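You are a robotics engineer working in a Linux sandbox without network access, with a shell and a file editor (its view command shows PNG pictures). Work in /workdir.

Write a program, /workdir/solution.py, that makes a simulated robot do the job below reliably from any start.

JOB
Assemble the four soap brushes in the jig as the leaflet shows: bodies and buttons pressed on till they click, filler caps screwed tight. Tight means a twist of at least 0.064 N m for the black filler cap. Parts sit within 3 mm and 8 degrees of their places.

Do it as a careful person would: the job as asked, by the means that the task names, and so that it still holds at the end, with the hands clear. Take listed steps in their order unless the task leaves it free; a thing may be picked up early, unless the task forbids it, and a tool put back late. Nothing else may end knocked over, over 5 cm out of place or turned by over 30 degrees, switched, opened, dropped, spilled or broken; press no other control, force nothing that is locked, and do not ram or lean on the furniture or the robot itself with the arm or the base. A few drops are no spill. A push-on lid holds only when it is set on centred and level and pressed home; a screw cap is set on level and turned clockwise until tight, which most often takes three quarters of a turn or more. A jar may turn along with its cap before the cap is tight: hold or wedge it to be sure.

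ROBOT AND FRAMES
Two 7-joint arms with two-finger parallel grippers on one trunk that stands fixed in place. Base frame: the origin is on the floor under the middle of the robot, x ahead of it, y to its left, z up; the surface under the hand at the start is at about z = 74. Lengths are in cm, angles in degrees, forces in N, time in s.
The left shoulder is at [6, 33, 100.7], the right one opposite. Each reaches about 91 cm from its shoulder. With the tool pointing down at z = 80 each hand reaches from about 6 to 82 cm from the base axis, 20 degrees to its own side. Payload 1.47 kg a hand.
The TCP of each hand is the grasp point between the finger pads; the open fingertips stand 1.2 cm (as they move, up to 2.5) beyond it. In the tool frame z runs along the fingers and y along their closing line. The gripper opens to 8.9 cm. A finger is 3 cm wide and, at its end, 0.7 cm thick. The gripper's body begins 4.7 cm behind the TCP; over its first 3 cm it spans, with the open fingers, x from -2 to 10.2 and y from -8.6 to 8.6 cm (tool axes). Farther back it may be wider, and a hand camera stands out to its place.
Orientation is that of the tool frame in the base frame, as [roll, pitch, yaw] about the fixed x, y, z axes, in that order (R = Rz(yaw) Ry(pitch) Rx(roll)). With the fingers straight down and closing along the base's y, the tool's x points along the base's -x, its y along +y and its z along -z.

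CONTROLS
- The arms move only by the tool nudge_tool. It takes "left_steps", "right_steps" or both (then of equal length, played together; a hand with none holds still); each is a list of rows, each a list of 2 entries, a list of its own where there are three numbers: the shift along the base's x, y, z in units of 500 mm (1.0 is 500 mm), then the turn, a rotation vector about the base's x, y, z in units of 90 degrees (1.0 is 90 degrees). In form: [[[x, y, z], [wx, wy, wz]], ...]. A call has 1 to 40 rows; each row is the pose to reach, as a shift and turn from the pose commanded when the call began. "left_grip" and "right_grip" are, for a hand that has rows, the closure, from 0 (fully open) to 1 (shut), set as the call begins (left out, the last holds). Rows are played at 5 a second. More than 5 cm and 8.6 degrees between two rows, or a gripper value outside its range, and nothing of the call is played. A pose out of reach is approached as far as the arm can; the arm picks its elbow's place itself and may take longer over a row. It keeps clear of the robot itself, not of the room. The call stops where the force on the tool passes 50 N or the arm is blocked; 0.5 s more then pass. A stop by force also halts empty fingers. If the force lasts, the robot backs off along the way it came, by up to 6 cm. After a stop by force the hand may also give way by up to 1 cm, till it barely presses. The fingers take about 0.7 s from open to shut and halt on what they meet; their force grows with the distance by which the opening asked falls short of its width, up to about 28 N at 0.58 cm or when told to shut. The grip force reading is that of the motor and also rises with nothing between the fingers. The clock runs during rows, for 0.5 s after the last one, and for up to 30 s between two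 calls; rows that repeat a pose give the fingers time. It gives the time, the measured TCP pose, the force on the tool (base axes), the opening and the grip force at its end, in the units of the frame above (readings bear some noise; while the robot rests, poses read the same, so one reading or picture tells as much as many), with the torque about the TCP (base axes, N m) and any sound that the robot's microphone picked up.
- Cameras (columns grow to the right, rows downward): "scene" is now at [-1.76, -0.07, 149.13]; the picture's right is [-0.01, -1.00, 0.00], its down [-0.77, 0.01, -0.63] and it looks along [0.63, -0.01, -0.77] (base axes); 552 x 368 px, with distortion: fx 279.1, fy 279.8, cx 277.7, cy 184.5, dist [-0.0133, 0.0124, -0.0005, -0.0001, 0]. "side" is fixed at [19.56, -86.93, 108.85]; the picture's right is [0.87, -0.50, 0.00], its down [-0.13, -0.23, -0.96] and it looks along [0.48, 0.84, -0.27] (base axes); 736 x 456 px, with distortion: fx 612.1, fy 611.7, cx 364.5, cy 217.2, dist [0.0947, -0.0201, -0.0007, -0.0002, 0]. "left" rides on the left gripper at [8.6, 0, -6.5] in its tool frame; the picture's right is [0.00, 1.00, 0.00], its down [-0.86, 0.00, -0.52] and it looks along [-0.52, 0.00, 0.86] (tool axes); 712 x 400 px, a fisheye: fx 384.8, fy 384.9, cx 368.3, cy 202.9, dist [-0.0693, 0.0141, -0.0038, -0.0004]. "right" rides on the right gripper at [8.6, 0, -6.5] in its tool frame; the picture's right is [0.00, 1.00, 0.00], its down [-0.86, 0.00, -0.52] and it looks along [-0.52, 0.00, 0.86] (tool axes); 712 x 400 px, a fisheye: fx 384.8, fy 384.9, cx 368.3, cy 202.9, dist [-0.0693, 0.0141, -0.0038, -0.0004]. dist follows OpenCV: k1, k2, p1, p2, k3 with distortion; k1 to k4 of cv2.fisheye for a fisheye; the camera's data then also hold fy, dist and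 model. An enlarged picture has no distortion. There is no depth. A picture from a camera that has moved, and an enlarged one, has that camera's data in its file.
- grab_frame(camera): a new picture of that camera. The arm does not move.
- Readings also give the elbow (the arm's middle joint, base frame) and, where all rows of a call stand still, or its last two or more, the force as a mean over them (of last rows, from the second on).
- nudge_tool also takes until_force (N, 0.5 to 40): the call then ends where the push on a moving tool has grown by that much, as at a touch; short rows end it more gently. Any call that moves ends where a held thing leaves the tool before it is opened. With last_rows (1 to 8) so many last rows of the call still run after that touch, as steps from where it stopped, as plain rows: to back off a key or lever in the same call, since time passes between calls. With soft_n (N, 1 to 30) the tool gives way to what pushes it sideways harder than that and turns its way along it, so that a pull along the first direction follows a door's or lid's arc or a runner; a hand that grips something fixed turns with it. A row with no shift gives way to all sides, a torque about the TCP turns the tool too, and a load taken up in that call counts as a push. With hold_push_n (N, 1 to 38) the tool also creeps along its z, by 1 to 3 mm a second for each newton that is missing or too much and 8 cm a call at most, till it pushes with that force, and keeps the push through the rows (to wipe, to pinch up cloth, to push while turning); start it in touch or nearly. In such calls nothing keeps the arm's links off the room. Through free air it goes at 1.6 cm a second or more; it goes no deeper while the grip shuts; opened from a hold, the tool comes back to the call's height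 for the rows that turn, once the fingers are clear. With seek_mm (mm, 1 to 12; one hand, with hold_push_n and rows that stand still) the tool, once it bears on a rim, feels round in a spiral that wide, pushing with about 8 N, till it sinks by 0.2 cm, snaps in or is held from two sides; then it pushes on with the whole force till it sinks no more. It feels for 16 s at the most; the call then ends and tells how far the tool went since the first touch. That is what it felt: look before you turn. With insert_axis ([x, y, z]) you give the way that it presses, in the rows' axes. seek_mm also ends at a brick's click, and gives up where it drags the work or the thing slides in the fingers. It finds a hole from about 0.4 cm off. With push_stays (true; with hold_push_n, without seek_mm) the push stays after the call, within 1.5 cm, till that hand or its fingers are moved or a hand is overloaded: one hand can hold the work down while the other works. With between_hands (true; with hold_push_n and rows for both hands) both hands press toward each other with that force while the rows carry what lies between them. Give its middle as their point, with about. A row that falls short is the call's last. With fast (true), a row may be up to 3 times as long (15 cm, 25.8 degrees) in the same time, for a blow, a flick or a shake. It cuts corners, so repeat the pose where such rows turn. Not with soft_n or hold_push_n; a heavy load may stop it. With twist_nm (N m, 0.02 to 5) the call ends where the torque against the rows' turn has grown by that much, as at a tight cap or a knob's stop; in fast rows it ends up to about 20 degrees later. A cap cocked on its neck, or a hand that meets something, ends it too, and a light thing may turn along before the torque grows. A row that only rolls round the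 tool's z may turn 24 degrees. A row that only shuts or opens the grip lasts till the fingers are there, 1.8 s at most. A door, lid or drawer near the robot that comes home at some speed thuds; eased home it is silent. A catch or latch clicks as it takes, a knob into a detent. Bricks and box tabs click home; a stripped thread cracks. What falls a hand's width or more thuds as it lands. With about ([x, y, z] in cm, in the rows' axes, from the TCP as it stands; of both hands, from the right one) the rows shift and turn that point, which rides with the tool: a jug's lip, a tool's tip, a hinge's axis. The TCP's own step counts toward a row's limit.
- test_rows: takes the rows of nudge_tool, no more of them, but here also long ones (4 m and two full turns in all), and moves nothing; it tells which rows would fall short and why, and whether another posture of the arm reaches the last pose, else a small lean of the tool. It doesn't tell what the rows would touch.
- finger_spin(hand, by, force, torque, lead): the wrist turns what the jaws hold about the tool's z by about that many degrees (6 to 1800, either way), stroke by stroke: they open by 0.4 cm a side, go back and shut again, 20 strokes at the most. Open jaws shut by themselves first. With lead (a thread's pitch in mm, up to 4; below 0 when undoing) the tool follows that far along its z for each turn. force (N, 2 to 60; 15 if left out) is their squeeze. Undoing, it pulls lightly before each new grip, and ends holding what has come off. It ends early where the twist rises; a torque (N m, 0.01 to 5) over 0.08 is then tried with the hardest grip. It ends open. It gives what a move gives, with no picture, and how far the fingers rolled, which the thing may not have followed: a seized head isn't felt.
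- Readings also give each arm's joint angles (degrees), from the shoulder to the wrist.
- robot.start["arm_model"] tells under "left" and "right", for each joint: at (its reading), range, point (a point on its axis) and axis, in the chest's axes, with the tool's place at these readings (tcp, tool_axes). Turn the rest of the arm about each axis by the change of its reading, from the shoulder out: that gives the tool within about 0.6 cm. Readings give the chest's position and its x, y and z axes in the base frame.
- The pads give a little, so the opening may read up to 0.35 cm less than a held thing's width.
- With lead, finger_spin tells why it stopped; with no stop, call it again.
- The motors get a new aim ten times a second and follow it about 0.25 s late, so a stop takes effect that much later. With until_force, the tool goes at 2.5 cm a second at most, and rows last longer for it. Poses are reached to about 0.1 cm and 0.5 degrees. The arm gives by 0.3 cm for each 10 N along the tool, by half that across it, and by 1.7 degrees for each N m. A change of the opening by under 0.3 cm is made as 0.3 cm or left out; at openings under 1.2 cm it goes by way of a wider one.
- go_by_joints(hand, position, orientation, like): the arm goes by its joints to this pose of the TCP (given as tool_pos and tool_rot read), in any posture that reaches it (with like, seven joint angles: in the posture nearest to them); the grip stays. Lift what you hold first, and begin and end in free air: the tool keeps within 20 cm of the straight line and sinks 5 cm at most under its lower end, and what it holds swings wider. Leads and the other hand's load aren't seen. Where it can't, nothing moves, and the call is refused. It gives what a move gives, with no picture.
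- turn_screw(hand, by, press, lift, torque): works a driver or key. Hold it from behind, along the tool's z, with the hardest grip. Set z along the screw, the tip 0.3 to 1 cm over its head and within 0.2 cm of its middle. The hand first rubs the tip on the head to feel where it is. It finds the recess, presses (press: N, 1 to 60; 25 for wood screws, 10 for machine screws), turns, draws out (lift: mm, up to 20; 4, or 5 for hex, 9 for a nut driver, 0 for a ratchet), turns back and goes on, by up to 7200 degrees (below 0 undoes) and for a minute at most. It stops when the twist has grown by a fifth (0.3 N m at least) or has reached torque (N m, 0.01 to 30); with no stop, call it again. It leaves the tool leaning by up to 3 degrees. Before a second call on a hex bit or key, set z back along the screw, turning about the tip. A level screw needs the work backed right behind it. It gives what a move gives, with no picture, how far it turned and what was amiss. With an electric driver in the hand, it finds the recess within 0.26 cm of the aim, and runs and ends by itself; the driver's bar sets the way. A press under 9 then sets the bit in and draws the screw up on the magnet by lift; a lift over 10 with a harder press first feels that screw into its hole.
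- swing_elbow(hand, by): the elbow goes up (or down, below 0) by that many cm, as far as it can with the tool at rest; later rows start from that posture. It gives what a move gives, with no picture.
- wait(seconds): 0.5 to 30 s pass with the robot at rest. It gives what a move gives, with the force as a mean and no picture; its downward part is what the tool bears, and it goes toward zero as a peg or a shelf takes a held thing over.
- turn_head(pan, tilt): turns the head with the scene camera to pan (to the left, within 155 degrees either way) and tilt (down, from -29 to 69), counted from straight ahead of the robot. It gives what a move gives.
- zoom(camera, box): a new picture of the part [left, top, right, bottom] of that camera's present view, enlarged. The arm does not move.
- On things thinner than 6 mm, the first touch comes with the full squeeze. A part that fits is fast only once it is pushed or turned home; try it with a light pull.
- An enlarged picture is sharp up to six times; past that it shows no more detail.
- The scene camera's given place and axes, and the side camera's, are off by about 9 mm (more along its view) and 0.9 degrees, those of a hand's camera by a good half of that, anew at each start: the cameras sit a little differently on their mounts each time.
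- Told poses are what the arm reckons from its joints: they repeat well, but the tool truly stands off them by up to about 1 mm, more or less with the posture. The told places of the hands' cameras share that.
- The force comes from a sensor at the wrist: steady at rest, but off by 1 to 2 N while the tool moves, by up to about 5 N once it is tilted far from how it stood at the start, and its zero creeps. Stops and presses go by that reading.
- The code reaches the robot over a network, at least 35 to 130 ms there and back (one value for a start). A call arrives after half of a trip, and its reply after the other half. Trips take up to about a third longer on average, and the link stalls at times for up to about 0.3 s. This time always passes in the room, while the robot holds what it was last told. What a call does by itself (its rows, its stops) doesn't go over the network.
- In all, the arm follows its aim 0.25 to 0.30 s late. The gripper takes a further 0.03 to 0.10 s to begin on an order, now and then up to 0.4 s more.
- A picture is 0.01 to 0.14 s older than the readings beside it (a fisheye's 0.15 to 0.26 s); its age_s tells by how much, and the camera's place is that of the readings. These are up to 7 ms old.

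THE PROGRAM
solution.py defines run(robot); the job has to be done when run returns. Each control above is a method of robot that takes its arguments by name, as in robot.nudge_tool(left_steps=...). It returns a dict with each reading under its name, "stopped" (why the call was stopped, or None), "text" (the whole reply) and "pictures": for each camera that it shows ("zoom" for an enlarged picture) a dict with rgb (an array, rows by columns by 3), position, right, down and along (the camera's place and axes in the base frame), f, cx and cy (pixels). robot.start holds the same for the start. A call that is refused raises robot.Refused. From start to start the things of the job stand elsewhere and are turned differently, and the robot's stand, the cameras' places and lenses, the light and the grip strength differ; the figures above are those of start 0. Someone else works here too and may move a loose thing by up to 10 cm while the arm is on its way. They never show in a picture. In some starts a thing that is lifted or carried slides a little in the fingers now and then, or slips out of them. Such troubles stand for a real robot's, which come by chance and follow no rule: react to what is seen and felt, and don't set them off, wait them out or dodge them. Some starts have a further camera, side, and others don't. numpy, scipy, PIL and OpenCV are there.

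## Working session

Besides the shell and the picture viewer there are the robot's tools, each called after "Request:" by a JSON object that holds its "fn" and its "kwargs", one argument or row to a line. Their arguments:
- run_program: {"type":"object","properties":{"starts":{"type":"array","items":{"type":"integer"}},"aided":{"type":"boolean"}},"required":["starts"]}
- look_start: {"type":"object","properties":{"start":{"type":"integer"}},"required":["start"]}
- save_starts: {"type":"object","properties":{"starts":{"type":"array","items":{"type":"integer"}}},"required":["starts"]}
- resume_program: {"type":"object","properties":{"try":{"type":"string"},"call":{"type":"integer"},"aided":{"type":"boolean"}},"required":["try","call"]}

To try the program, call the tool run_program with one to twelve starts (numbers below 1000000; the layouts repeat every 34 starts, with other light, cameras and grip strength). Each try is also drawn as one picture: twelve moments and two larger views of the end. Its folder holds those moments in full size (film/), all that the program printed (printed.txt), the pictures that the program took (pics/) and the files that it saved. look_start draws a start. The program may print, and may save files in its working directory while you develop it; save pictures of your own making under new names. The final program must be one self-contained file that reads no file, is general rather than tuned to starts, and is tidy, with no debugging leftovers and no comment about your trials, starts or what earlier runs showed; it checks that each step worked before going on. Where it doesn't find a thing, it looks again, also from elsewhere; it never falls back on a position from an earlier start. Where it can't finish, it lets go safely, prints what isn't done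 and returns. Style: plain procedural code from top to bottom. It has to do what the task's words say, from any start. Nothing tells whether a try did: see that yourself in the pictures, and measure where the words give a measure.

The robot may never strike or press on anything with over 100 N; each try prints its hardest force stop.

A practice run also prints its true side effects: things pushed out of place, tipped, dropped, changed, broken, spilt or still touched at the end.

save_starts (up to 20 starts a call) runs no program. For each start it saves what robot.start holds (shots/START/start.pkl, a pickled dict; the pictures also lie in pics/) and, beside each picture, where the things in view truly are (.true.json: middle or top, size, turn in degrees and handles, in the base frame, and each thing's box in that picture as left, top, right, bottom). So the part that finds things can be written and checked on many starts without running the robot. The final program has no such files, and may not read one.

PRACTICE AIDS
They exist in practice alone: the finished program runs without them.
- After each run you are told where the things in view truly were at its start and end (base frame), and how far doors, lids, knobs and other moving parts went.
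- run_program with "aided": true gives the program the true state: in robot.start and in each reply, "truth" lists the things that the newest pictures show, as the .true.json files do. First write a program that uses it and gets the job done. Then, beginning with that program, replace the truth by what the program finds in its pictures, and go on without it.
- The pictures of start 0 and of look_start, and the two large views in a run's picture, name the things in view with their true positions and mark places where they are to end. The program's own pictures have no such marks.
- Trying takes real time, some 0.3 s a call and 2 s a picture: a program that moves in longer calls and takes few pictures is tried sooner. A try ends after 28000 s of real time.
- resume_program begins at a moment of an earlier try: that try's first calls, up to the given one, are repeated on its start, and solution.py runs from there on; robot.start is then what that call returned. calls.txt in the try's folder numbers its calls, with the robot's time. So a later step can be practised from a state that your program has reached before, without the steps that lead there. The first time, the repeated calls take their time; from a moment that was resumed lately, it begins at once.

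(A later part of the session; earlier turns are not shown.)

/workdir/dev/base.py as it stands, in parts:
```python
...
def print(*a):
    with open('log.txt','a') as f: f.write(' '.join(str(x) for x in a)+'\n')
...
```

Request:
{"fn": "run_program", "kwargs": {
  "starts": [283,317,435,469,377,318,325,322,306,314,331,336],
  "aided": false
}}

```text
start 283: the program ran to its end; ended at 1735 s after 1127 calls; force stops 0; side effects: none; picture: runs/034_start283/film.png
truly, at the start (base frame, cm): green bristle pad middle [75.2, -26.8, 76.2], turned 3.0 degrees; pump plunger middle [62.8, -28.7, 76.1], turned 69.0 degrees; blue bristle pad middle [80.6, -6.0, 75.8], turned -99.0 degrees; pump plunger middle [58.4, -30.1, 76.1], turned -85.0 degrees; pink bristle pad middle [79.6, -34.0, 75.9], turned -99.0 degrees; pump plunger middle [65.0, -22.4, 76.1], turned -2.0 degrees; yellow bristle pad middle [76.3, -20.3, 76.2], turned 9.0 degrees; pump plunger middle [42.5, -34.2, 75.2], turned -161.0 degrees; green brush body middle [66.3, 35.7, 76.3], turned -90.0 degrees; orange button middle [41.3, -17.1, 74.6], turned -6.0 degrees; black filler cap middle [55.4, -16.0, 75.6], turned 153.0 degrees; blue brush body middle [66.3, 23.7, 76.3], turned -90.0 degrees; orange button middle [62.7, -13.7, 75.5], turned 18.0 degrees; black filler cap middle [59.8, -20.9, 75.6], turned 125.0 degrees; pink brush body middle [66.3, 41.7, 76.3], turned -90.0 degrees; orange button middle [58.8, -26.6, 75.5], turned 105.0 degrees
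truly, at the end (base frame, cm): green bristle pad middle [61.2, 14.6, 77.4], turned 89.0 degrees; pump plunger middle [61.2, 8.0, 79.9], turned 98.0 degrees; blue bristle pad middle [61.2, 8.0, 77.4], turned -91.0 degrees; pump plunger middle [61.2, 14.5, 79.9], turned -48.0 degrees; pink bristle pad middle [61.2, 1.4, 77.4], turned -91.0 degrees; pump plunger middle [61.3, 1.4, 79.9], turned 23.0 degrees; yellow bristle pad middle [61.2, -5.2, 77.4], turned 89.0 degrees; pump plunger middle [61.2, -5.2, 79.9], turned -125.0 degrees; green brush body middle [66.5, 14.5, 79.6], turned -91.0 degrees; orange button middle [61.2, -5.2, 80.9], turned 0.0 degrees; black filler cap middle [72.4, 14.4, 81.0], turned -124.0 degrees; blue brush body middle [66.5, 7.9, 79.6], turned -91.0 degrees; orange button middle [61.2, 8.0, 80.9], turned 35.0 degrees; black filler cap middle [72.4, -5.5, 81.0], turned 179.0 degrees; pink brush body middle [66.5, 1.3, 79.6], turned -91.0 degrees; orange button middle [61.2, 14.6, 80.9], turned -174.0 degrees
JOB OVER at 1627.2
CAP 0 held True job: 730 deg 0.169 Nm | recheck: 0.5:0.11 1.2:0.17 2.4:0.16 3.0:0.19 3.9:0.17
CAP 1 held True job: 731 deg 0.189 Nm | recheck: 0.7:0.19 1.6:0.21 2.7:0.19 3.8:0.19 4.8:0.19
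CAP 2 held True job: 730 deg 0.270 Nm | recheck: 0.6:0.24 1.4:0.27 2.3:0.28 3.4:0.28 4.4:0.28
CAP 3 held True job: 730 deg 0.317 Nm | recheck: 0.4:0.17 1.6:0.24 2.4:0.26 3.2:0.28 4.2:0.29

start 317: the program ran to its end; ended at 1660 s after 1130 calls; force stops 0; side effects: none; picture: runs/034_start317/film.png
truly, at the start (base frame, cm): green bristle pad middle [75.2, -26.8, 76.2], turned 3.0 degrees; pump plunger middle [62.8, -28.7, 76.1], turned 69.0 degrees; blue bristle pad middle [80.6, -6.0, 75.8], turned -99.0 degrees; pump plunger middle [58.4, -30.1, 76.1], turned -85.0 degrees; pink bristle pad middle [79.6, -34.0, 75.9], turned -99.0 degrees; pump plunger middle [65.0, -22.4, 76.1], turned -2.0 degrees; yellow bristle pad middle [76.3, -20.3, 76.2], turned 9.0 degrees; pump plunger middle [42.5, -34.2, 75.2], turned -161.0 degrees; green brush body middle [66.3, 35.7, 76.3], turned -90.0 degrees; orange button middle [41.3, -17.1, 74.6], turned -6.0 degrees; black filler cap middle [55.4, -16.0, 75.6], turned 153.0 degrees; blue brush body middle [66.3, 23.7, 76.3], turned -90.0 degrees; orange button middle [62.7, -13.7, 75.5], turned 18.0 degrees; black filler cap middle [59.8, -20.9, 75.6], turned 125.0 degrees; pink brush body middle [66.3, 41.7, 76.3], turned -90.0 degrees; orange button middle [58.8, -26.6, 75.5], turned 105.0 degrees
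truly, at the end (base frame, cm): green bristle pad middle [61.1, 14.6, 77.4], turned 89.0 degrees; pump plunger middle [61.2, 14.6, 79.9], turned 112.0 degrees; blue bristle pad middle [61.1, 8.0, 77.4], turned -91.0 degrees; pump plunger middle [61.3, 1.3, 79.9], turned -130.0 degrees; pink bristle pad middle [61.2, 1.3, 77.4], turned -92.0 degrees; pump plunger middle [61.1, 8.0, 79.9], turned 12.0 degrees; yellow bristle pad middle [61.3, -5.2, 77.4], turned 89.0 degrees; pump plunger middle [61.3, -5.2, 79.9], turned -130.0 degrees; green brush body middle [66.5, 14.5, 79.6], turned -91.0 degrees; orange button middle [61.2, -5.2, 80.9], turned 1.0 degrees; black filler cap middle [72.3, 14.4, 81.0], turned -156.0 degrees; blue brush body middle [66.4, 7.9, 79.6], turned -91.0 degrees; orange button middle [61.1, 8.0, 80.9], turned 32.0 degrees; black filler cap middle [72.4, -5.4, 81.0], turned -172.0 degrees; pink brush body middle [66.5, 1.3, 79.6], turned -91.0 degrees; orange button middle [61.1, 14.6, 80.9], turned 142.0 degrees
JOB OVER at 1565.1
CAP 0 held True job: 731 deg 0.190 Nm | recheck: 0.4:0.07 1.4:0.18 2.3:0.18 3.2:0.18 4.1:0.20
CAP 1 held True job: 729 deg 0.190 Nm | recheck: 0.6:0.22 1.7:0.23 2.5:0.24 3.6:0.22 4.4:0.21
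CAP 2 held True job: 730 deg 0.300 Nm | recheck: 0.3:0.19 1.2:0.30
CAP 3 held True job: 729 deg 0.281 Nm | recheck: 0.9:0.06 1.4:0.28 2.4:0.26 3.5:0.29 4.4:0.29

start 435: the program ran to its end; ended at 1861 s after 1302 calls; force stops 0; side effects: none; picture: runs/034_start435/film.png
truly, at the start (base frame, cm): green bristle pad middle [80.5, -26.6, 76.2], turned 138.0 degrees; pump plunger middle [72.5, -15.0, 76.1], turned -90.0 degrees; blue bristle pad middle [87.3, 1.5, 75.3], turned 102.0 degrees; pump plunger middle [49.7, -9.1, 75.2], turned 117.0 degrees; pink bristle pad middle [77.7, -34.7, 76.2], turned 70.0 degrees; pump plunger middle [51.6, -29.0, 75.2], turned -144.0 degrees; yellow bristle pad middle [78.5, -20.8, 76.2], turned -90.0 degrees; pump plunger middle [65.3, -32.9, 76.1], turned 43.0 degrees; green brush body middle [71.3, 35.7, 76.3], turned -90.0 degrees; orange button middle [63.4, -20.7, 75.5], turned -9.0 degrees; black filler cap middle [68.3, -22.3, 75.6], turned 116.0 degrees; blue brush body middle [63.1, 22.8, 76.3], turned -93.0 degrees; orange button middle [55.5, -13.9, 74.6], turned 155.0 degrees; black filler cap middle [49.1, -16.3, 74.7], turned 123.0 degrees; pink brush body middle [69.2, 44.4, 76.3], turned -92.0 degrees; orange button middle [67.8, -26.6, 75.5], turned -90.0 degrees
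truly, at the end (base frame, cm): green bristle pad middle [66.2, 14.5, 77.4], turned 89.0 degrees; pump plunger middle [66.1, 8.0, 79.9], turned -73.0 degrees; blue bristle pad middle [66.1, 7.9, 77.4], turned 89.0 degrees; pump plunger middle [66.3, 14.5, 79.9], turned 141.0 degrees; pink bristle pad middle [66.1, 1.3, 77.4], turned 89.0 degrees; pump plunger middle [66.2, 1.3, 79.9], turned -120.0 degrees; yellow bristle pad middle [66.1, -5.3, 77.4], turned -92.0 degrees; pump plunger middle [66.2, -5.3, 79.9], turned 75.0 degrees; green brush body middle [71.5, 14.4, 79.6], turned -91.0 degrees; orange button middle [66.1, 7.9, 80.9], turned 14.0 degrees; black filler cap middle [77.2, 7.7, 81.0], turned 175.0 degrees; blue brush body middle [71.4, 7.8, 79.6], turned -91.0 degrees; orange button middle [66.2, 14.5, 80.9], turned 132.0 degrees; black filler cap middle [77.4, 14.3, 81.0], turned 175.0 degrees; pink brush body middle [71.5, 1.2, 79.6], turned -91.0 degrees; orange button middle [66.1, 1.3, 80.9], turned -87.0 degrees
JOB OVER at 1766.5
CAP 0 held True job: 754 deg 0.268 Nm | recheck: 0.8:0.11 1.4:0.19 2.4:0.21 3.2:0.22 4.4:0.27
CAP 1 held True job: 730 deg 0.215 Nm | recheck: 0.4:0.17 1.4:0.14 2.4:0.13 3.1:0.14 4.5:0.12
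CAP 2 held True job: 728 deg 0.299 Nm | recheck: 0.6:0.18 1.4:0.29 2.4:0.31
CAP 3 held True job: 730 deg 0.321 Nm | recheck: 0.2:0.15 1.0:0.32

start 469: the program ran to its end; ended at 2313 s after 1543 calls; force stops 0; side effects: none; picture: runs/034_start469/film.png
truly, at the start (base frame, cm): green bristle pad middle [80.5, -26.6, 76.2], turned 138.0 degrees; pump plunger middle [72.5, -15.0, 76.1], turned -90.0 degrees; blue bristle pad middle [87.3, 1.5, 75.3], turned 102.0 degrees; pump plunger middle [49.7, -9.1, 75.2], turned 117.0 degrees; pink bristle pad middle [77.7, -34.7, 76.2], turned 70.0 degrees; pump plunger middle [51.6, -29.0, 75.2], turned -144.0 degrees; yellow bristle pad middle [78.5, -20.8, 76.2], turned -90.0 degrees; pump plunger middle [65.3, -32.9, 76.1], turned 43.0 degrees; green brush body middle [71.3, 35.7, 76.3], turned -90.0 degrees; orange button middle [63.4, -20.7, 75.5], turned -9.0 degrees; black filler cap middle [68.3, -22.3, 75.6], turned 116.0 degrees; blue brush body middle [63.1, 22.8, 76.3], turned -93.0 degrees; orange button middle [55.5, -13.9, 74.6], turned 155.0 degrees; black filler cap middle [49.1, -16.3, 74.7], turned 123.0 degrees; pink brush body middle [69.2, 44.4, 76.3], turned -92.0 degrees; orange button middle [67.8, -26.6, 75.5], turned -90.0 degrees
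truly, at the end (base frame, cm): green bristle pad middle [66.1, 14.4, 77.4], turned 90.0 degrees; pump plunger middle [66.0, 7.9, 79.9], turned -74.0 degrees; blue bristle pad middle [66.0, 7.9, 77.4], turned 89.0 degrees; pump plunger middle [66.2, 14.4, 79.9], turned 135.0 degrees; pink bristle pad middle [66.3, 1.3, 77.4], turned 89.0 degrees; pump plunger middle [66.0, -5.3, 79.9], turned 97.0 degrees; yellow bristle pad middle [66.0, -5.2, 77.4], turned -90.0 degrees; pump plunger middle [66.3, 1.4, 79.9], turned 80.0 degrees; green brush body middle [71.5, 14.4, 79.6], turned -91.0 degrees; orange button middle [66.0, 7.9, 80.9], turned 0.0 degrees; black filler cap middle [77.3, 14.3, 81.0], turned -168.0 degrees; blue brush body middle [71.4, 7.8, 79.6], turned -91.0 degrees; orange button middle [66.1, 14.4, 80.9], turned 156.0 degrees; black filler cap middle [77.2, -5.3, 81.0], turned -162.0 degrees; pink brush body middle [71.6, 1.2, 79.6], turned -91.0 degrees; orange button middle [66.3, 1.3, 80.9], turned -92.0 degrees
HEARD 656.0  thud
LOST body 656.0
LOST plunger 920.4
LOST cap 1412.7
JOB OVER at 2202.9
CAP 0 held True job: 735 deg 0.168 Nm | recheck: 0.6:0.13 1.3:0.17 2.3:0.18 3.3:0.15 4.5:0.13
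CAP 1 held True job: 732 deg 0.300 Nm | recheck: 0.7:0.14 1.5:0.18 2.7:0.19 3.7:0.24 4.7:0.27
CAP 2 held True job: 730 deg 0.233 Nm | recheck: 0.5:0.16 1.3:0.27 2.2:0.29 3.0:0.28 4.3:0.26
CAP 3 held True job: 728 deg 0.300 Nm | recheck: 0.8:0.12 1.4:0.20 2.5:0.20 3.4:0.19 4.4:0.27

start 377: the program ran to its end; ended at 1788 s after 1210 calls; force stops 0; side effects: none; picture: runs/034_start377/film.png
truly, at the start (base frame, cm): green bristle pad middle [76.8, -28.8, 75.8], turned -102.0 degrees; pump plunger middle [58.0, 0.0, 75.2], turned 21.0 degrees; blue bristle pad middle [87.9, -4.9, 75.3], turned -46.0 degrees; pump plunger middle [73.6, -13.2, 76.1], turned 119.0 degrees; pink bristle pad middle [77.5, -15.6, 76.2], turned 3.0 degrees; pump plunger middle [50.7, 1.0, 75.2], turned -15.0 degrees; yellow bristle pad middle [84.9, -21.5, 75.8], turned -94.0 degrees; pump plunger middle [67.4, -25.3, 76.1], turned -90.0 degrees; green brush body middle [71.3, 45.7, 76.3], turned -90.0 degrees; orange button middle [67.8, -5.0, 75.5], turned -90.0 degrees; black filler cap middle [58.9, -3.8, 75.2], turned -1.0 degrees; blue brush body middle [71.3, 33.7, 76.3], turned -90.0 degrees; orange button middle [68.9, -12.0, 75.5], turned 26.0 degrees; black filler cap middle [54.2, -7.4, 74.7], turned 35.0 degrees; pink brush body middle [71.3, 51.7, 76.3], turned -90.0 degrees; orange button middle [58.3, -12.8, 74.6], turned 90.0 degrees
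truly, at the end (base frame, cm): green bristle pad middle [66.3, 24.6, 77.4], turned -91.0 degrees; pump plunger middle [66.3, 17.9, 79.9], turned 63.0 degrees; blue bristle pad middle [66.2, 17.9, 77.4], turned -92.0 degrees; pump plunger middle [66.1, 4.8, 79.9], turned 126.0 degrees; pink bristle pad middle [66.0, 11.4, 77.4], turned 89.0 degrees; pump plunger middle [66.3, 24.5, 79.9], turned 4.0 degrees; yellow bristle pad middle [66.0, 4.8, 77.4], turned -91.0 degrees; pump plunger middle [66.0, 11.3, 79.9], turned -68.0 degrees; green brush body middle [71.6, 24.4, 79.6], turned -91.0 degrees; orange button middle [66.3, 24.6, 80.9], turned -78.0 degrees; black filler cap middle [77.2, 11.1, 81.0], turned -180.0 degrees; blue brush body middle [71.5, 17.8, 79.6], turned -91.0 degrees; orange button middle [66.0, 11.4, 80.9], turned 46.0 degrees; black filler cap middle [77.4, 17.7, 81.0], turned 100.0 degrees; pink brush body middle [71.3, 11.2, 79.6], turned -91.0 degrees; orange button middle [66.2, 17.9, 80.9], turned 80.0 degrees
JOB OVER at 1690.2
CAP 0 held True job: 732 deg 0.211 Nm | recheck: 0.5:0.14 1.5:0.29 2.4:0.31
CAP 1 held True job: 729 deg 0.277 Nm | recheck: 0.6:0.16 1.7:0.26 2.7:0.28 3.7:0.30
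CAP 2 held True job: 729 deg 0.270 Nm | recheck: 0.5:0.24 1.6:0.28 2.7:0.29 3.6:0.28 4.7:0.28
CAP 3 held True job: 731 deg 0.182 Nm | recheck: 0.6:0.24 1.6:0.23 2.8:0.24 3.9:0.21 4.9:0.21

start 318: the program ran to its end; ended at 1702 s after 1136 calls; force stops 0; side effects: none; picture: runs/034_start318/film.png
truly, at the start (base frame, cm): green bristle pad middle [84.6, -28.6, 75.8], turned 34.0 degrees; pump plunger middle [64.5, -20.0, 76.1], turned -148.0 degrees; blue bristle pad middle [86.8, -2.3, 75.3], turned 63.0 degrees; pump plunger middle [69.5, -6.1, 76.1], turned -35.0 degrees; pink bristle pad middle [76.8, -25.9, 76.2], turned 95.0 degrees; pump plunger middle [72.9, -13.9, 76.1], turned 47.0 degrees; yellow bristle pad middle [83.1, -20.0, 76.2], turned -25.0 degrees; pump plunger middle [55.8, -31.7, 75.2], turned -34.0 degrees; green brush body middle [71.3, 45.7, 76.3], turned -90.0 degrees; orange button middle [44.5, -13.9, 74.6], turned 33.0 degrees; black filler cap middle [61.6, -9.4, 75.6], turned 138.0 degrees; blue brush body middle [71.3, 33.7, 76.3], turned -90.0 degrees; orange button middle [68.2, -15.6, 75.5], turned -139.0 degrees; black filler cap middle [49.7, -3.2, 74.7], turned -20.0 degrees; pink brush body middle [71.3, 51.7, 76.3], turned -90.0 degrees; orange button middle [58.4, -15.2, 74.6], turned -73.0 degrees
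truly, at the end (base frame, cm): green bristle pad middle [66.1, 24.6, 77.4], turned 89.0 degrees; pump plunger middle [66.1, 4.8, 79.9], turned -136.0 degrees; blue bristle pad middle [66.2, 18.0, 77.4], turned 89.0 degrees; pump plunger middle [66.2, 24.6, 79.9], turned -27.0 degrees; pink bristle pad middle [66.2, 11.4, 77.4], turned 89.0 degrees; pump plunger middle [66.2, 18.0, 79.9], turned 80.0 degrees; yellow bristle pad middle [66.0, 4.8, 77.4], turned 89.0 degrees; pump plunger middle [66.2, 11.4, 79.9], turned -13.0 degrees; green brush body middle [71.5, 24.5, 79.6], turned -91.0 degrees; orange button middle [66.1, 24.6, 80.9], turned 68.0 degrees; black filler cap middle [77.3, 17.8, 81.0], turned -157.0 degrees; blue brush body middle [71.5, 17.9, 79.6], turned -91.0 degrees; orange button middle [66.1, 18.0, 80.9], turned -136.0 degrees; black filler cap middle [77.3, 24.4, 81.0], turned 63.0 degrees; pink brush body middle [71.5, 11.3, 79.6], turned -91.0 degrees; orange button middle [66.0, 4.8, 80.9], turned -39.0 degrees
JOB OVER at 1613.5
CAP 0 held True job: 731 deg 0.199 Nm | recheck: 0.6:0.21 1.8:0.20 2.4:0.19 3.7:0.18 4.4:0.20
CAP 1 held True job: 727 deg 0.237 Nm | recheck: 0.7:0.20 1.6:0.22 2.8:0.20 3.8:0.18 4.8:0.21
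CAP 2 held True job: 728 deg 0.190 Nm | recheck: 0.4:0.16 1.3:0.24 2.5:0.22 3.3:0.22 4.3:0.18
CAP 3 held True job: 728 deg 0.170 Nm | recheck: 0.4:0.27 1.4:0.31

start 325: the program ran to its end; ended at 1980 s after 1319 calls; force stops 0; side effects: none; picture: runs/034_start325/film.png
truly, at the start (base frame, cm): green bristle pad middle [84.8, -31.2, 75.9], turned -145.0 degrees; pump plunger middle [48.9, -24.3, 75.2], turned 87.0 degrees; blue bristle pad middle [85.7, 13.6, 75.7], turned -76.0 degrees; pump plunger middle [71.0, -18.0, 76.1], turned -73.0 degrees; pink bristle pad middle [77.9, -33.5, 76.0], turned 33.0 degrees; pump plunger middle [45.2, -23.8, 75.2], turned 100.0 degrees; yellow bristle pad middle [84.3, -17.0, 75.9], turned -82.0 degrees; pump plunger middle [74.0, -28.1, 76.1], turned 140.0 degrees; green brush body middle [71.3, 40.7, 76.3], turned -90.0 degrees; orange button middle [67.5, -15.7, 75.5], turned -31.0 degrees; black filler cap middle [58.3, -10.0, 74.7], turned 141.0 degrees; blue brush body middle [71.3, 28.7, 76.3], turned -90.0 degrees; orange button middle [52.6, -14.4, 74.6], turned 42.0 degrees; black filler cap middle [64.8, -22.1, 75.6], turned 75.0 degrees; pink brush body middle [71.3, 46.7, 76.3], turned -90.0 degrees; orange button middle [65.1, -8.5, 75.5], turned -37.0 degrees
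truly, at the end (base frame, cm): green bristle pad middle [66.3, 19.6, 77.4], turned -91.0 degrees; pump plunger middle [66.3, -0.2, 79.9], turned 107.0 degrees; blue bristle pad middle [66.3, 13.0, 77.4], turned -91.0 degrees; pump plunger middle [66.0, 6.4, 79.9], turned -50.0 degrees; pink bristle pad middle [66.0, 6.4, 77.4], turned 89.0 degrees; pump plunger middle [66.3, 19.6, 79.9], turned 134.0 degrees; yellow bristle pad middle [66.2, -0.2, 77.4], turned -91.0 degrees; pump plunger middle [66.3, 13.0, 79.9], turned 158.0 degrees; green brush body middle [71.6, 19.5, 79.6], turned -91.0 degrees; orange button middle [66.0, 6.4, 80.9], turned -17.0 degrees; black filler cap middle [77.5, 19.3, 81.0], turned 173.0 degrees; blue brush body middle [71.6, 12.9, 79.6], turned -91.0 degrees; orange button middle [66.3, 19.6, 80.9], turned 49.0 degrees; black filler cap middle [77.2, 6.2, 81.0], turned 148.0 degrees; pink brush body middle [71.3, 6.3, 79.6], turned -91.0 degrees; orange button middle [66.2, 13.0, 80.9], turned -66.0 degrees
JOB OVER at 1880.4
CAP 0 held True job: 728 deg 0.267 Nm | recheck: 0.6:0.23 1.6:0.24 2.4:0.26 3.5:0.23 4.6:0.25
CAP 1 held True job: 727 deg 0.270 Nm | recheck: 0.6:0.25 1.5:0.27 2.5:0.30
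CAP 2 held True job: 737 deg 0.303 Nm | recheck: 0.5:0.25 1.4:0.31
CAP 3 held True job: 729 deg 0.222 Nm | recheck: 0.6:0.18 1.3:0.17 2.8:0.15 3.6:0.18 4.9:0.16

start 322: the program ran to its end; ended at 1647 s after 1107 calls; force stops 0; side effects: none; picture: runs/034_start322/film.png
truly, at the start (base frame, cm): green bristle pad middle [71.2, -47.1, 76.2], turned -122.0 degrees; pump plunger middle [67.6, -27.3, 76.1], turned -87.0 degrees; blue bristle pad middle [82.6, -7.0, 75.3], turned 40.0 degrees; pump plunger middle [67.1, -38.1, 76.1], turned -168.0 degrees; pink bristle pad middle [79.3, -46.7, 75.9], turned 85.0 degrees; pump plunger middle [47.3, -38.4, 75.2], turned 60.0 degrees; yellow bristle pad middle [73.5, -30.8, 76.2], turned -90.0 degrees; pump plunger middle [57.3, -47.2, 76.1], turned -112.0 degrees; green brush body middle [66.3, 25.7, 76.3], turned -90.0 degrees; orange button middle [57.3, -27.1, 75.5], turned -10.0 degrees; black filler cap middle [43.5, -26.6, 74.7], turned -177.0 degrees; blue brush body middle [66.3, 13.7, 76.3], turned -90.0 degrees; orange button middle [58.3, -23.0, 75.5], turned -149.0 degrees; black filler cap middle [53.3, -23.4, 74.7], turned -180.0 degrees; pink brush body middle [60.6, 32.8, 76.3], turned -73.0 degrees; orange button middle [56.4, -36.8, 75.5], turned 89.0 degrees
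truly, at the end (base frame, cm): green bristle pad middle [61.2, 4.6, 77.4], turned -91.0 degrees; pump plunger middle [61.3, -8.7, 79.9], turned -68.0 degrees; blue bristle pad middle [61.2, -2.0, 77.4], turned 89.0 degrees; pump plunger middle [61.3, 4.7, 79.9], turned -132.0 degrees; pink bristle pad middle [61.2, -8.7, 77.4], turned 88.0 degrees; pump plunger middle [61.3, -15.2, 79.9], turned 75.0 degrees; yellow bristle pad middle [61.2, -15.2, 77.4], turned -91.0 degrees; pump plunger middle [61.1, -1.9, 79.9], turned -65.0 degrees; green brush body middle [66.6, 4.5, 79.6], turned -91.0 degrees; orange button middle [61.2, -8.7, 80.9], turned -27.0 degrees; black filler cap middle [72.4, -8.9, 81.0], turned -133.0 degrees; blue brush body middle [66.5, -2.1, 79.6], turned -91.0 degrees; orange button middle [61.2, -15.2, 80.9], turned 171.0 degrees; black filler cap middle [72.4, -15.4, 81.0], turned -122.0 degrees; pink brush body middle [66.6, -8.8, 79.6], turned -91.0 degrees; orange button middle [61.2, 4.6, 80.9], turned 116.0 degrees
JOB OVER at 1550.4
CAP 0 held True job: 729 deg 0.190 Nm | recheck: 0.5:0.16 1.1:0.20 2.0:0.19 3.1:0.15 4.2:0.16
CAP 1 held True job: 728 deg 0.263 Nm | recheck: 0.5:0.16 1.6:0.17 2.4:0.20 3.4:0.22 4.3:0.22
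CAP 2 held True job: 729 deg 0.200 Nm | recheck: 0.3:0.06 1.4:0.18 2.0:0.19 3.1:0.17 4.1:0.18
CAP 3 held True job: 729 deg 0.294 Nm | recheck: 0.6:0.22 1.5:0.28 2.5:0.29 3.5:0.31

start 306: the program ran to its end; ended at 1849 s after 1226 calls; force stops 0; side effects: none; picture: runs/034_start306/film.png
truly, at the start (base frame, cm): green bristle pad middle [73.7, -34.1, 76.2], turned -24.0 degrees; pump plunger middle [50.6, -16.6, 75.2], turned 159.0 degrees; blue bristle pad middle [78.1, -19.2, 76.2], turned 55.0 degrees; pump plunger middle [45.1, -34.1, 75.2], turned 147.0 degrees; pink bristle pad middle [77.1, -44.0, 75.8], turned -80.0 degrees; pump plunger middle [66.7, -21.4, 76.1], turned -47.0 degrees; yellow bristle pad middle [73.5, -25.8, 76.2], turned -90.0 degrees; pump plunger middle [51.1, -38.7, 75.2], turned 87.0 degrees; green brush body middle [56.2, 31.4, 76.3], turned 92.0 degrees; orange button middle [53.5, -21.0, 74.6], turned -102.0 degrees; black filler cap middle [58.0, -20.0, 75.6], turned -90.0 degrees; blue brush body middle [66.3, 18.7, 76.3], turned -90.0 degrees; orange button middle [63.7, -30.6, 75.5], turned -78.0 degrees; black filler cap middle [45.6, -24.2, 74.7], turned -16.0 degrees; pink brush body middle [66.3, 36.7, 76.3], turned -90.0 degrees; orange button middle [63.4, -22.3, 75.5], turned 5.0 degrees
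truly, at the end (base frame, cm): green bristle pad middle [61.3, 9.6, 77.4], turned -91.0 degrees; pump plunger middle [61.2, 3.1, 79.9], turned 173.0 degrees; blue bristle pad middle [61.2, 3.0, 77.4], turned 89.0 degrees; pump plunger middle [61.3, -10.2, 79.9], turned 165.0 degrees; pink bristle pad middle [61.2, -3.6, 77.4], turned -92.0 degrees; pump plunger middle [61.2, -3.5, 79.9], turned -35.0 degrees; yellow bristle pad middle [61.2, -10.2, 77.4], turned -91.0 degrees; pump plunger middle [61.4, 9.6, 79.9], turned 141.0 degrees; green brush body middle [66.6, 9.5, 79.6], turned -91.0 degrees; orange button middle [61.2, -10.2, 80.9], turned -86.0 degrees; black filler cap middle [72.5, 9.4, 81.0], turned -25.0 degrees; blue brush body middle [66.6, 2.9, 79.6], turned -91.0 degrees; orange button middle [61.2, 3.0, 80.9], turned -48.0 degrees; black filler cap middle [72.4, -3.8, 81.0], turned 43.0 degrees; pink brush body middle [66.5, -3.7, 79.6], turned -91.0 degrees; orange button middle [61.3, 9.6, 80.9], turned 40.0 degrees
JOB OVER at 1746.2
CAP 0 held True job: 731 deg 0.192 Nm | recheck: 0.5:0.17 1.1:0.19 2.5:0.15 3.8:0.16 4.5:0.17
CAP 1 held True job: 731 deg 0.309 Nm | recheck: 0.5:0.28 1.4:0.27 2.3:0.28 3.4:0.29 4.4:0.30
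CAP 2 held True job: 728 deg 0.299 Nm | recheck: 0.7:0.18 1.6:0.24 2.3:0.30
CAP 3 held True job: 730 deg 0.209 Nm | recheck: 0.7:0.18 1.3:0.26 2.3:0.26 3.4:0.24 4.5:0.24

start 314: the program ran to its end; ended at 1699 s after 1128 calls; force stops 0; side effects: none; picture: runs/034_start314/film.png
truly, at the start (base frame, cm): green bristle pad middle [63.5, -26.6, 76.2], turned -90.0 degrees; pump plunger middle [58.2, -11.4, 76.1], turned 143.0 degrees; blue bristle pad middle [72.3, -7.3, 75.3], turned -179.0 degrees; pump plunger middle [41.2, -29.3, 75.2], turned -114.0 degrees; pink bristle pad middle [69.7, -33.5, 75.9], turned 129.0 degrees; pump plunger middle [55.9, -18.2, 76.1], turned -14.0 degrees; yellow bristle pad middle [63.5, -20.8, 76.2], turned -90.0 degrees; pump plunger middle [41.3, -36.3, 75.2], turned 146.0 degrees; green brush body middle [54.9, 34.9, 76.3], turned -87.0 degrees; orange button middle [44.8, -17.0, 75.5], turned -152.0 degrees; black filler cap middle [28.1, -13.6, 74.7], turned -12.0 degrees; blue brush body middle [56.3, 23.7, 76.3], turned -90.0 degrees; orange button middle [37.5, -15.7, 74.6], turned 42.0 degrees; black filler cap middle [41.1, -12.6, 74.7], turned -126.0 degrees; pink brush body middle [56.3, 41.7, 76.3], turned -90.0 degrees; orange button middle [36.8, -22.2, 74.6], turned -170.0 degrees
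truly, at the end (base frame, cm): green bristle pad middle [51.0, 14.6, 77.4], turned -91.0 degrees; pump plunger middle [51.0, 14.6, 79.9], turned 168.0 degrees; blue bristle pad middle [51.1, 8.0, 77.4], turned -91.0 degrees; pump plunger middle [51.2, -5.2, 79.9], turned -97.0 degrees; pink bristle pad middle [51.1, 1.4, 77.4], turned 91.0 degrees; pump plunger middle [51.2, 8.0, 79.9], turned 15.0 degrees; yellow bristle pad middle [51.2, -5.2, 77.4], turned -91.0 degrees; pump plunger middle [51.1, 1.5, 79.9], turned 177.0 degrees; green brush body middle [56.3, 14.5, 79.6], turned -91.0 degrees; orange button middle [51.0, 14.6, 80.9], turned -136.0 degrees; black filler cap middle [62.3, 1.2, 81.0], turned 27.0 degrees; blue brush body middle [56.5, 7.9, 79.6], turned -91.0 degrees; orange button middle [51.1, 8.0, 80.9], turned 58.0 degrees; black filler cap middle [62.3, -5.4, 81.0], turned 23.0 degrees; pink brush body middle [56.4, 1.3, 79.6], turned -91.0 degrees; orange button middle [51.1, 1.4, 80.9], turned -162.0 degrees
JOB OVER at 1596.3
CAP 0 held True job: 727 deg 0.176 Nm | recheck: 0.7:0.15 1.5:0.18 2.6:0.19 3.8:0.19 4.6:0.18
CAP 1 held True job: 731 deg 0.199 Nm | recheck: 0.6:0.21 1.4:0.24 2.5:0.24 3.5:0.23 4.6:0.22
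CAP 2 held True job: 730 deg 0.170 Nm | recheck: 0.7:0.18 1.9:0.19 2.5:0.19 3.4:0.19 4.5:0.20
CAP 3 held True job: 731 deg 0.191 Nm | recheck: 0.4:0.18 1.5:0.19 2.3:0.18 3.3:0.17 4.4:0.17

start 331: the program ran to its end; ended at 1703 s after 1142 calls; force stops 0; side effects: none; picture: runs/034_start331/film.png
truly, at the start (base frame, cm): green bristle pad middle [71.5, -38.4, 76.0], turned 128.0 degrees; pump plunger middle [62.4, -30.7, 76.1], turned -86.0 degrees; blue bristle pad middle [81.6, 6.7, 75.3], turned 61.0 degrees; pump plunger middle [66.8, -18.1, 76.1], turned 67.0 degrees; pink bristle pad middle [76.9, -27.8, 76.2], turned -74.0 degrees; pump plunger middle [49.0, -9.1, 75.2], turned 138.0 degrees; yellow bristle pad middle [73.5, -20.8, 76.2], turned -90.0 degrees; pump plunger middle [48.5, -33.8, 75.2], turned -166.0 degrees; green brush body middle [66.3, 35.7, 76.3], turned -90.0 degrees; orange button middle [38.8, -21.0, 74.6], turned -80.0 degrees; black filler cap middle [48.7, -17.7, 74.7], turned -58.0 degrees; blue brush body middle [66.3, 23.7, 76.3], turned -90.0 degrees; orange button middle [59.7, -13.7, 75.5], turned 20.0 degrees; black filler cap middle [55.7, -13.5, 75.6], turned -16.0 degrees; pink brush body middle [66.3, 41.7, 76.3], turned -90.0 degrees; orange button middle [62.8, -26.6, 75.5], turned -90.0 degrees
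truly, at the end (base frame, cm): green bristle pad middle [61.2, 14.6, 77.4], turned 89.0 degrees; pump plunger middle [61.2, 8.0, 79.9], turned -39.0 degrees; blue bristle pad middle [61.2, 8.0, 77.4], turned 88.0 degrees; pump plunger middle [61.2, 14.6, 79.9], turned 96.0 degrees; pink bristle pad middle [61.1, 1.4, 77.4], turned -92.0 degrees; pump plunger middle [61.2, 1.3, 79.9], turned 144.0 degrees; yellow bristle pad middle [61.0, -5.2, 77.4], turned -91.0 degrees; pump plunger middle [61.0, -5.2, 79.9], turned -131.0 degrees; green brush body middle [66.5, 14.5, 79.6], turned -91.0 degrees; orange button middle [61.0, -5.2, 80.9], turned -75.0 degrees; black filler cap middle [72.4, 7.8, 81.0], turned 10.0 degrees; blue brush body middle [66.5, 7.9, 79.6], turned -91.0 degrees; orange button middle [61.2, 14.6, 80.9], turned 40.0 degrees; black filler cap middle [72.4, 14.4, 81.0], turned 58.0 degrees; pink brush body middle [66.5, 1.3, 79.6], turned -91.0 degrees; orange button middle [61.1, 1.4, 80.9], turned -112.0 degrees
HEARD 534.5  thud
LOST body 534.5
JOB OVER at 1597.9
CAP 0 held True job: 728 deg 0.230 Nm | recheck: 0.8:0.09 1.4:0.19 2.3:0.19 3.5:0.17 4.2:0.18
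CAP 1 held True job: 730 deg 0.177 Nm | recheck: 0.6:0.22 1.5:0.24 2.6:0.22 3.5:0.21 4.5:0.21
CAP 2 held True job: 730 deg 0.300 Nm | recheck: 0.6:0.16 1.7:0.27 2.7:0.28 3.7:0.27 4.7:0.27
CAP 3 held True job: 729 deg 0.229 Nm | recheck: 0.5:0.13 1.3:0.26 2.2:0.27 3.1:0.28 4.2:0.27

start 336: the program ran to its end; ended at 1612 s after 1115 calls; force stops 0; side effects: none; picture: runs/034_start336/film.png
truly, at the start (base frame, cm): green bristle pad middle [68.5, -26.6, 76.2], turned -90.0 degrees; pump plunger middle [61.2, -17.9, 76.1], turned -109.0 degrees; blue bristle pad middle [68.5, -15.0, 76.2], turned -90.0 degrees; pump plunger middle [42.1, -10.7, 75.2], turned -9.0 degrees; pink bristle pad middle [73.2, -33.4, 76.2], turned 156.0 degrees; pump plunger middle [62.8, -25.0, 76.1], turned -116.0 degrees; yellow bristle pad middle [68.5, -20.8, 76.2], turned -90.0 degrees; pump plunger middle [53.4, -40.6, 75.2], turned -29.0 degrees; green brush body middle [61.3, 35.7, 76.3], turned -90.0 degrees; orange button middle [38.7, -22.2, 74.6], turned 107.0 degrees; black filler cap middle [58.4, -14.2, 75.6], turned 83.0 degrees; blue brush body middle [61.3, 23.7, 76.3], turned -90.0 degrees; orange button middle [50.2, -17.6, 75.5], turned 125.0 degrees; black filler cap middle [36.8, -12.7, 74.7], turned -173.0 degrees; pink brush body middle [61.3, 41.7, 76.3], turned -90.0 degrees; orange button middle [43.7, -19.0, 74.6], turned 44.0 degrees
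truly, at the end (base frame, cm): green bristle pad middle [56.2, 14.6, 77.4], turned -91.0 degrees; pump plunger middle [56.3, 8.0, 79.9], turned -77.0 degrees; blue bristle pad middle [56.2, 8.0, 77.4], turned -92.0 degrees; pump plunger middle [56.1, -5.1, 79.9], turned -8.0 degrees; pink bristle pad middle [56.2, 1.4, 77.4], turned 89.0 degrees; pump plunger middle [56.3, 1.4, 79.9], turned -89.0 degrees; yellow bristle pad middle [56.1, -5.2, 77.4], turned -91.0 degrees; pump plunger middle [56.3, 14.6, 79.9], turned 24.0 degrees; green brush body middle [61.6, 14.5, 79.6], turned -91.0 degrees; orange button middle [56.1, -5.2, 80.9], turned 119.0 degrees; black filler cap middle [67.4, 14.4, 81.0], turned 156.0 degrees; blue brush body middle [61.6, 7.9, 79.6], turned -91.0 degrees; orange button middle [56.2, 14.6, 80.9], turned 152.0 degrees; black filler cap middle [67.3, -5.4, 81.0], turned -139.0 degrees; pink brush body middle [61.6, 1.3, 79.6], turned -91.0 degrees; orange button middle [56.2, 1.4, 80.9], turned 54.0 degrees
JOB OVER at 1514.6
CAP 0 held True job: 731 deg 0.179 Nm | recheck: 0.6:0.20 1.7:0.22 2.9:0.19 3.8:0.19 4.8:0.18
CAP 1 held True job: 729 deg 0.289 Nm | recheck: 0.6:0.18 1.3:0.27 2.2:0.27 3.2:0.28 4.3:0.28
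CAP 2 held True job: 728 deg 0.320 Nm | recheck: 0.5:0.11 1.2:0.21 2.3:0.25 3.4:0.29 4.1:0.29
CAP 3 held True job: 729 deg 0.300 Nm | recheck: 0.5:0.24 1.2:0.32
```

```bash
cd /workdir && cp dev/solution_final_034.py solution.py && md5sum solution.py && grep -H -v -E "^CAP|^JOB" runs/034_start*/printed.txt | cut -c1-160
```

```text
ccb3eefad9e035a752101100f4704dc7  solution.py
runs/034_start331/printed.txt:HEARD 534.5  thud
runs/034_start331/printed.txt:LOST body 534.5
runs/034_start469/printed.txt:HEARD 656.0  thud
runs/034_start469/printed.txt:LOST body 656.0
runs/034_start469/printed.txt:LOST plunger 920.4
runs/034_start469/printed.txt:LOST cap 1412.7
```

```bash
cd /workdir && md5sum solution.py dev/solution_final_034.py && wc -l solution.py && python -c "import ast;ast.parse(open('solution.py').read());print('ok')" && grep -n "open(\|imwrite\|np.save\|pickle\|truth" solution.py | head; ls
```

```text
ccb3eefad9e035a752101100f4704dc7  solution.py
ccb3eefad9e035a752101100f4704dc7  dev/solution_final_034.py
1980 solution.py
ok
__pycache__
dev
pics
runs
shots
solution.py
src
start0
v
```

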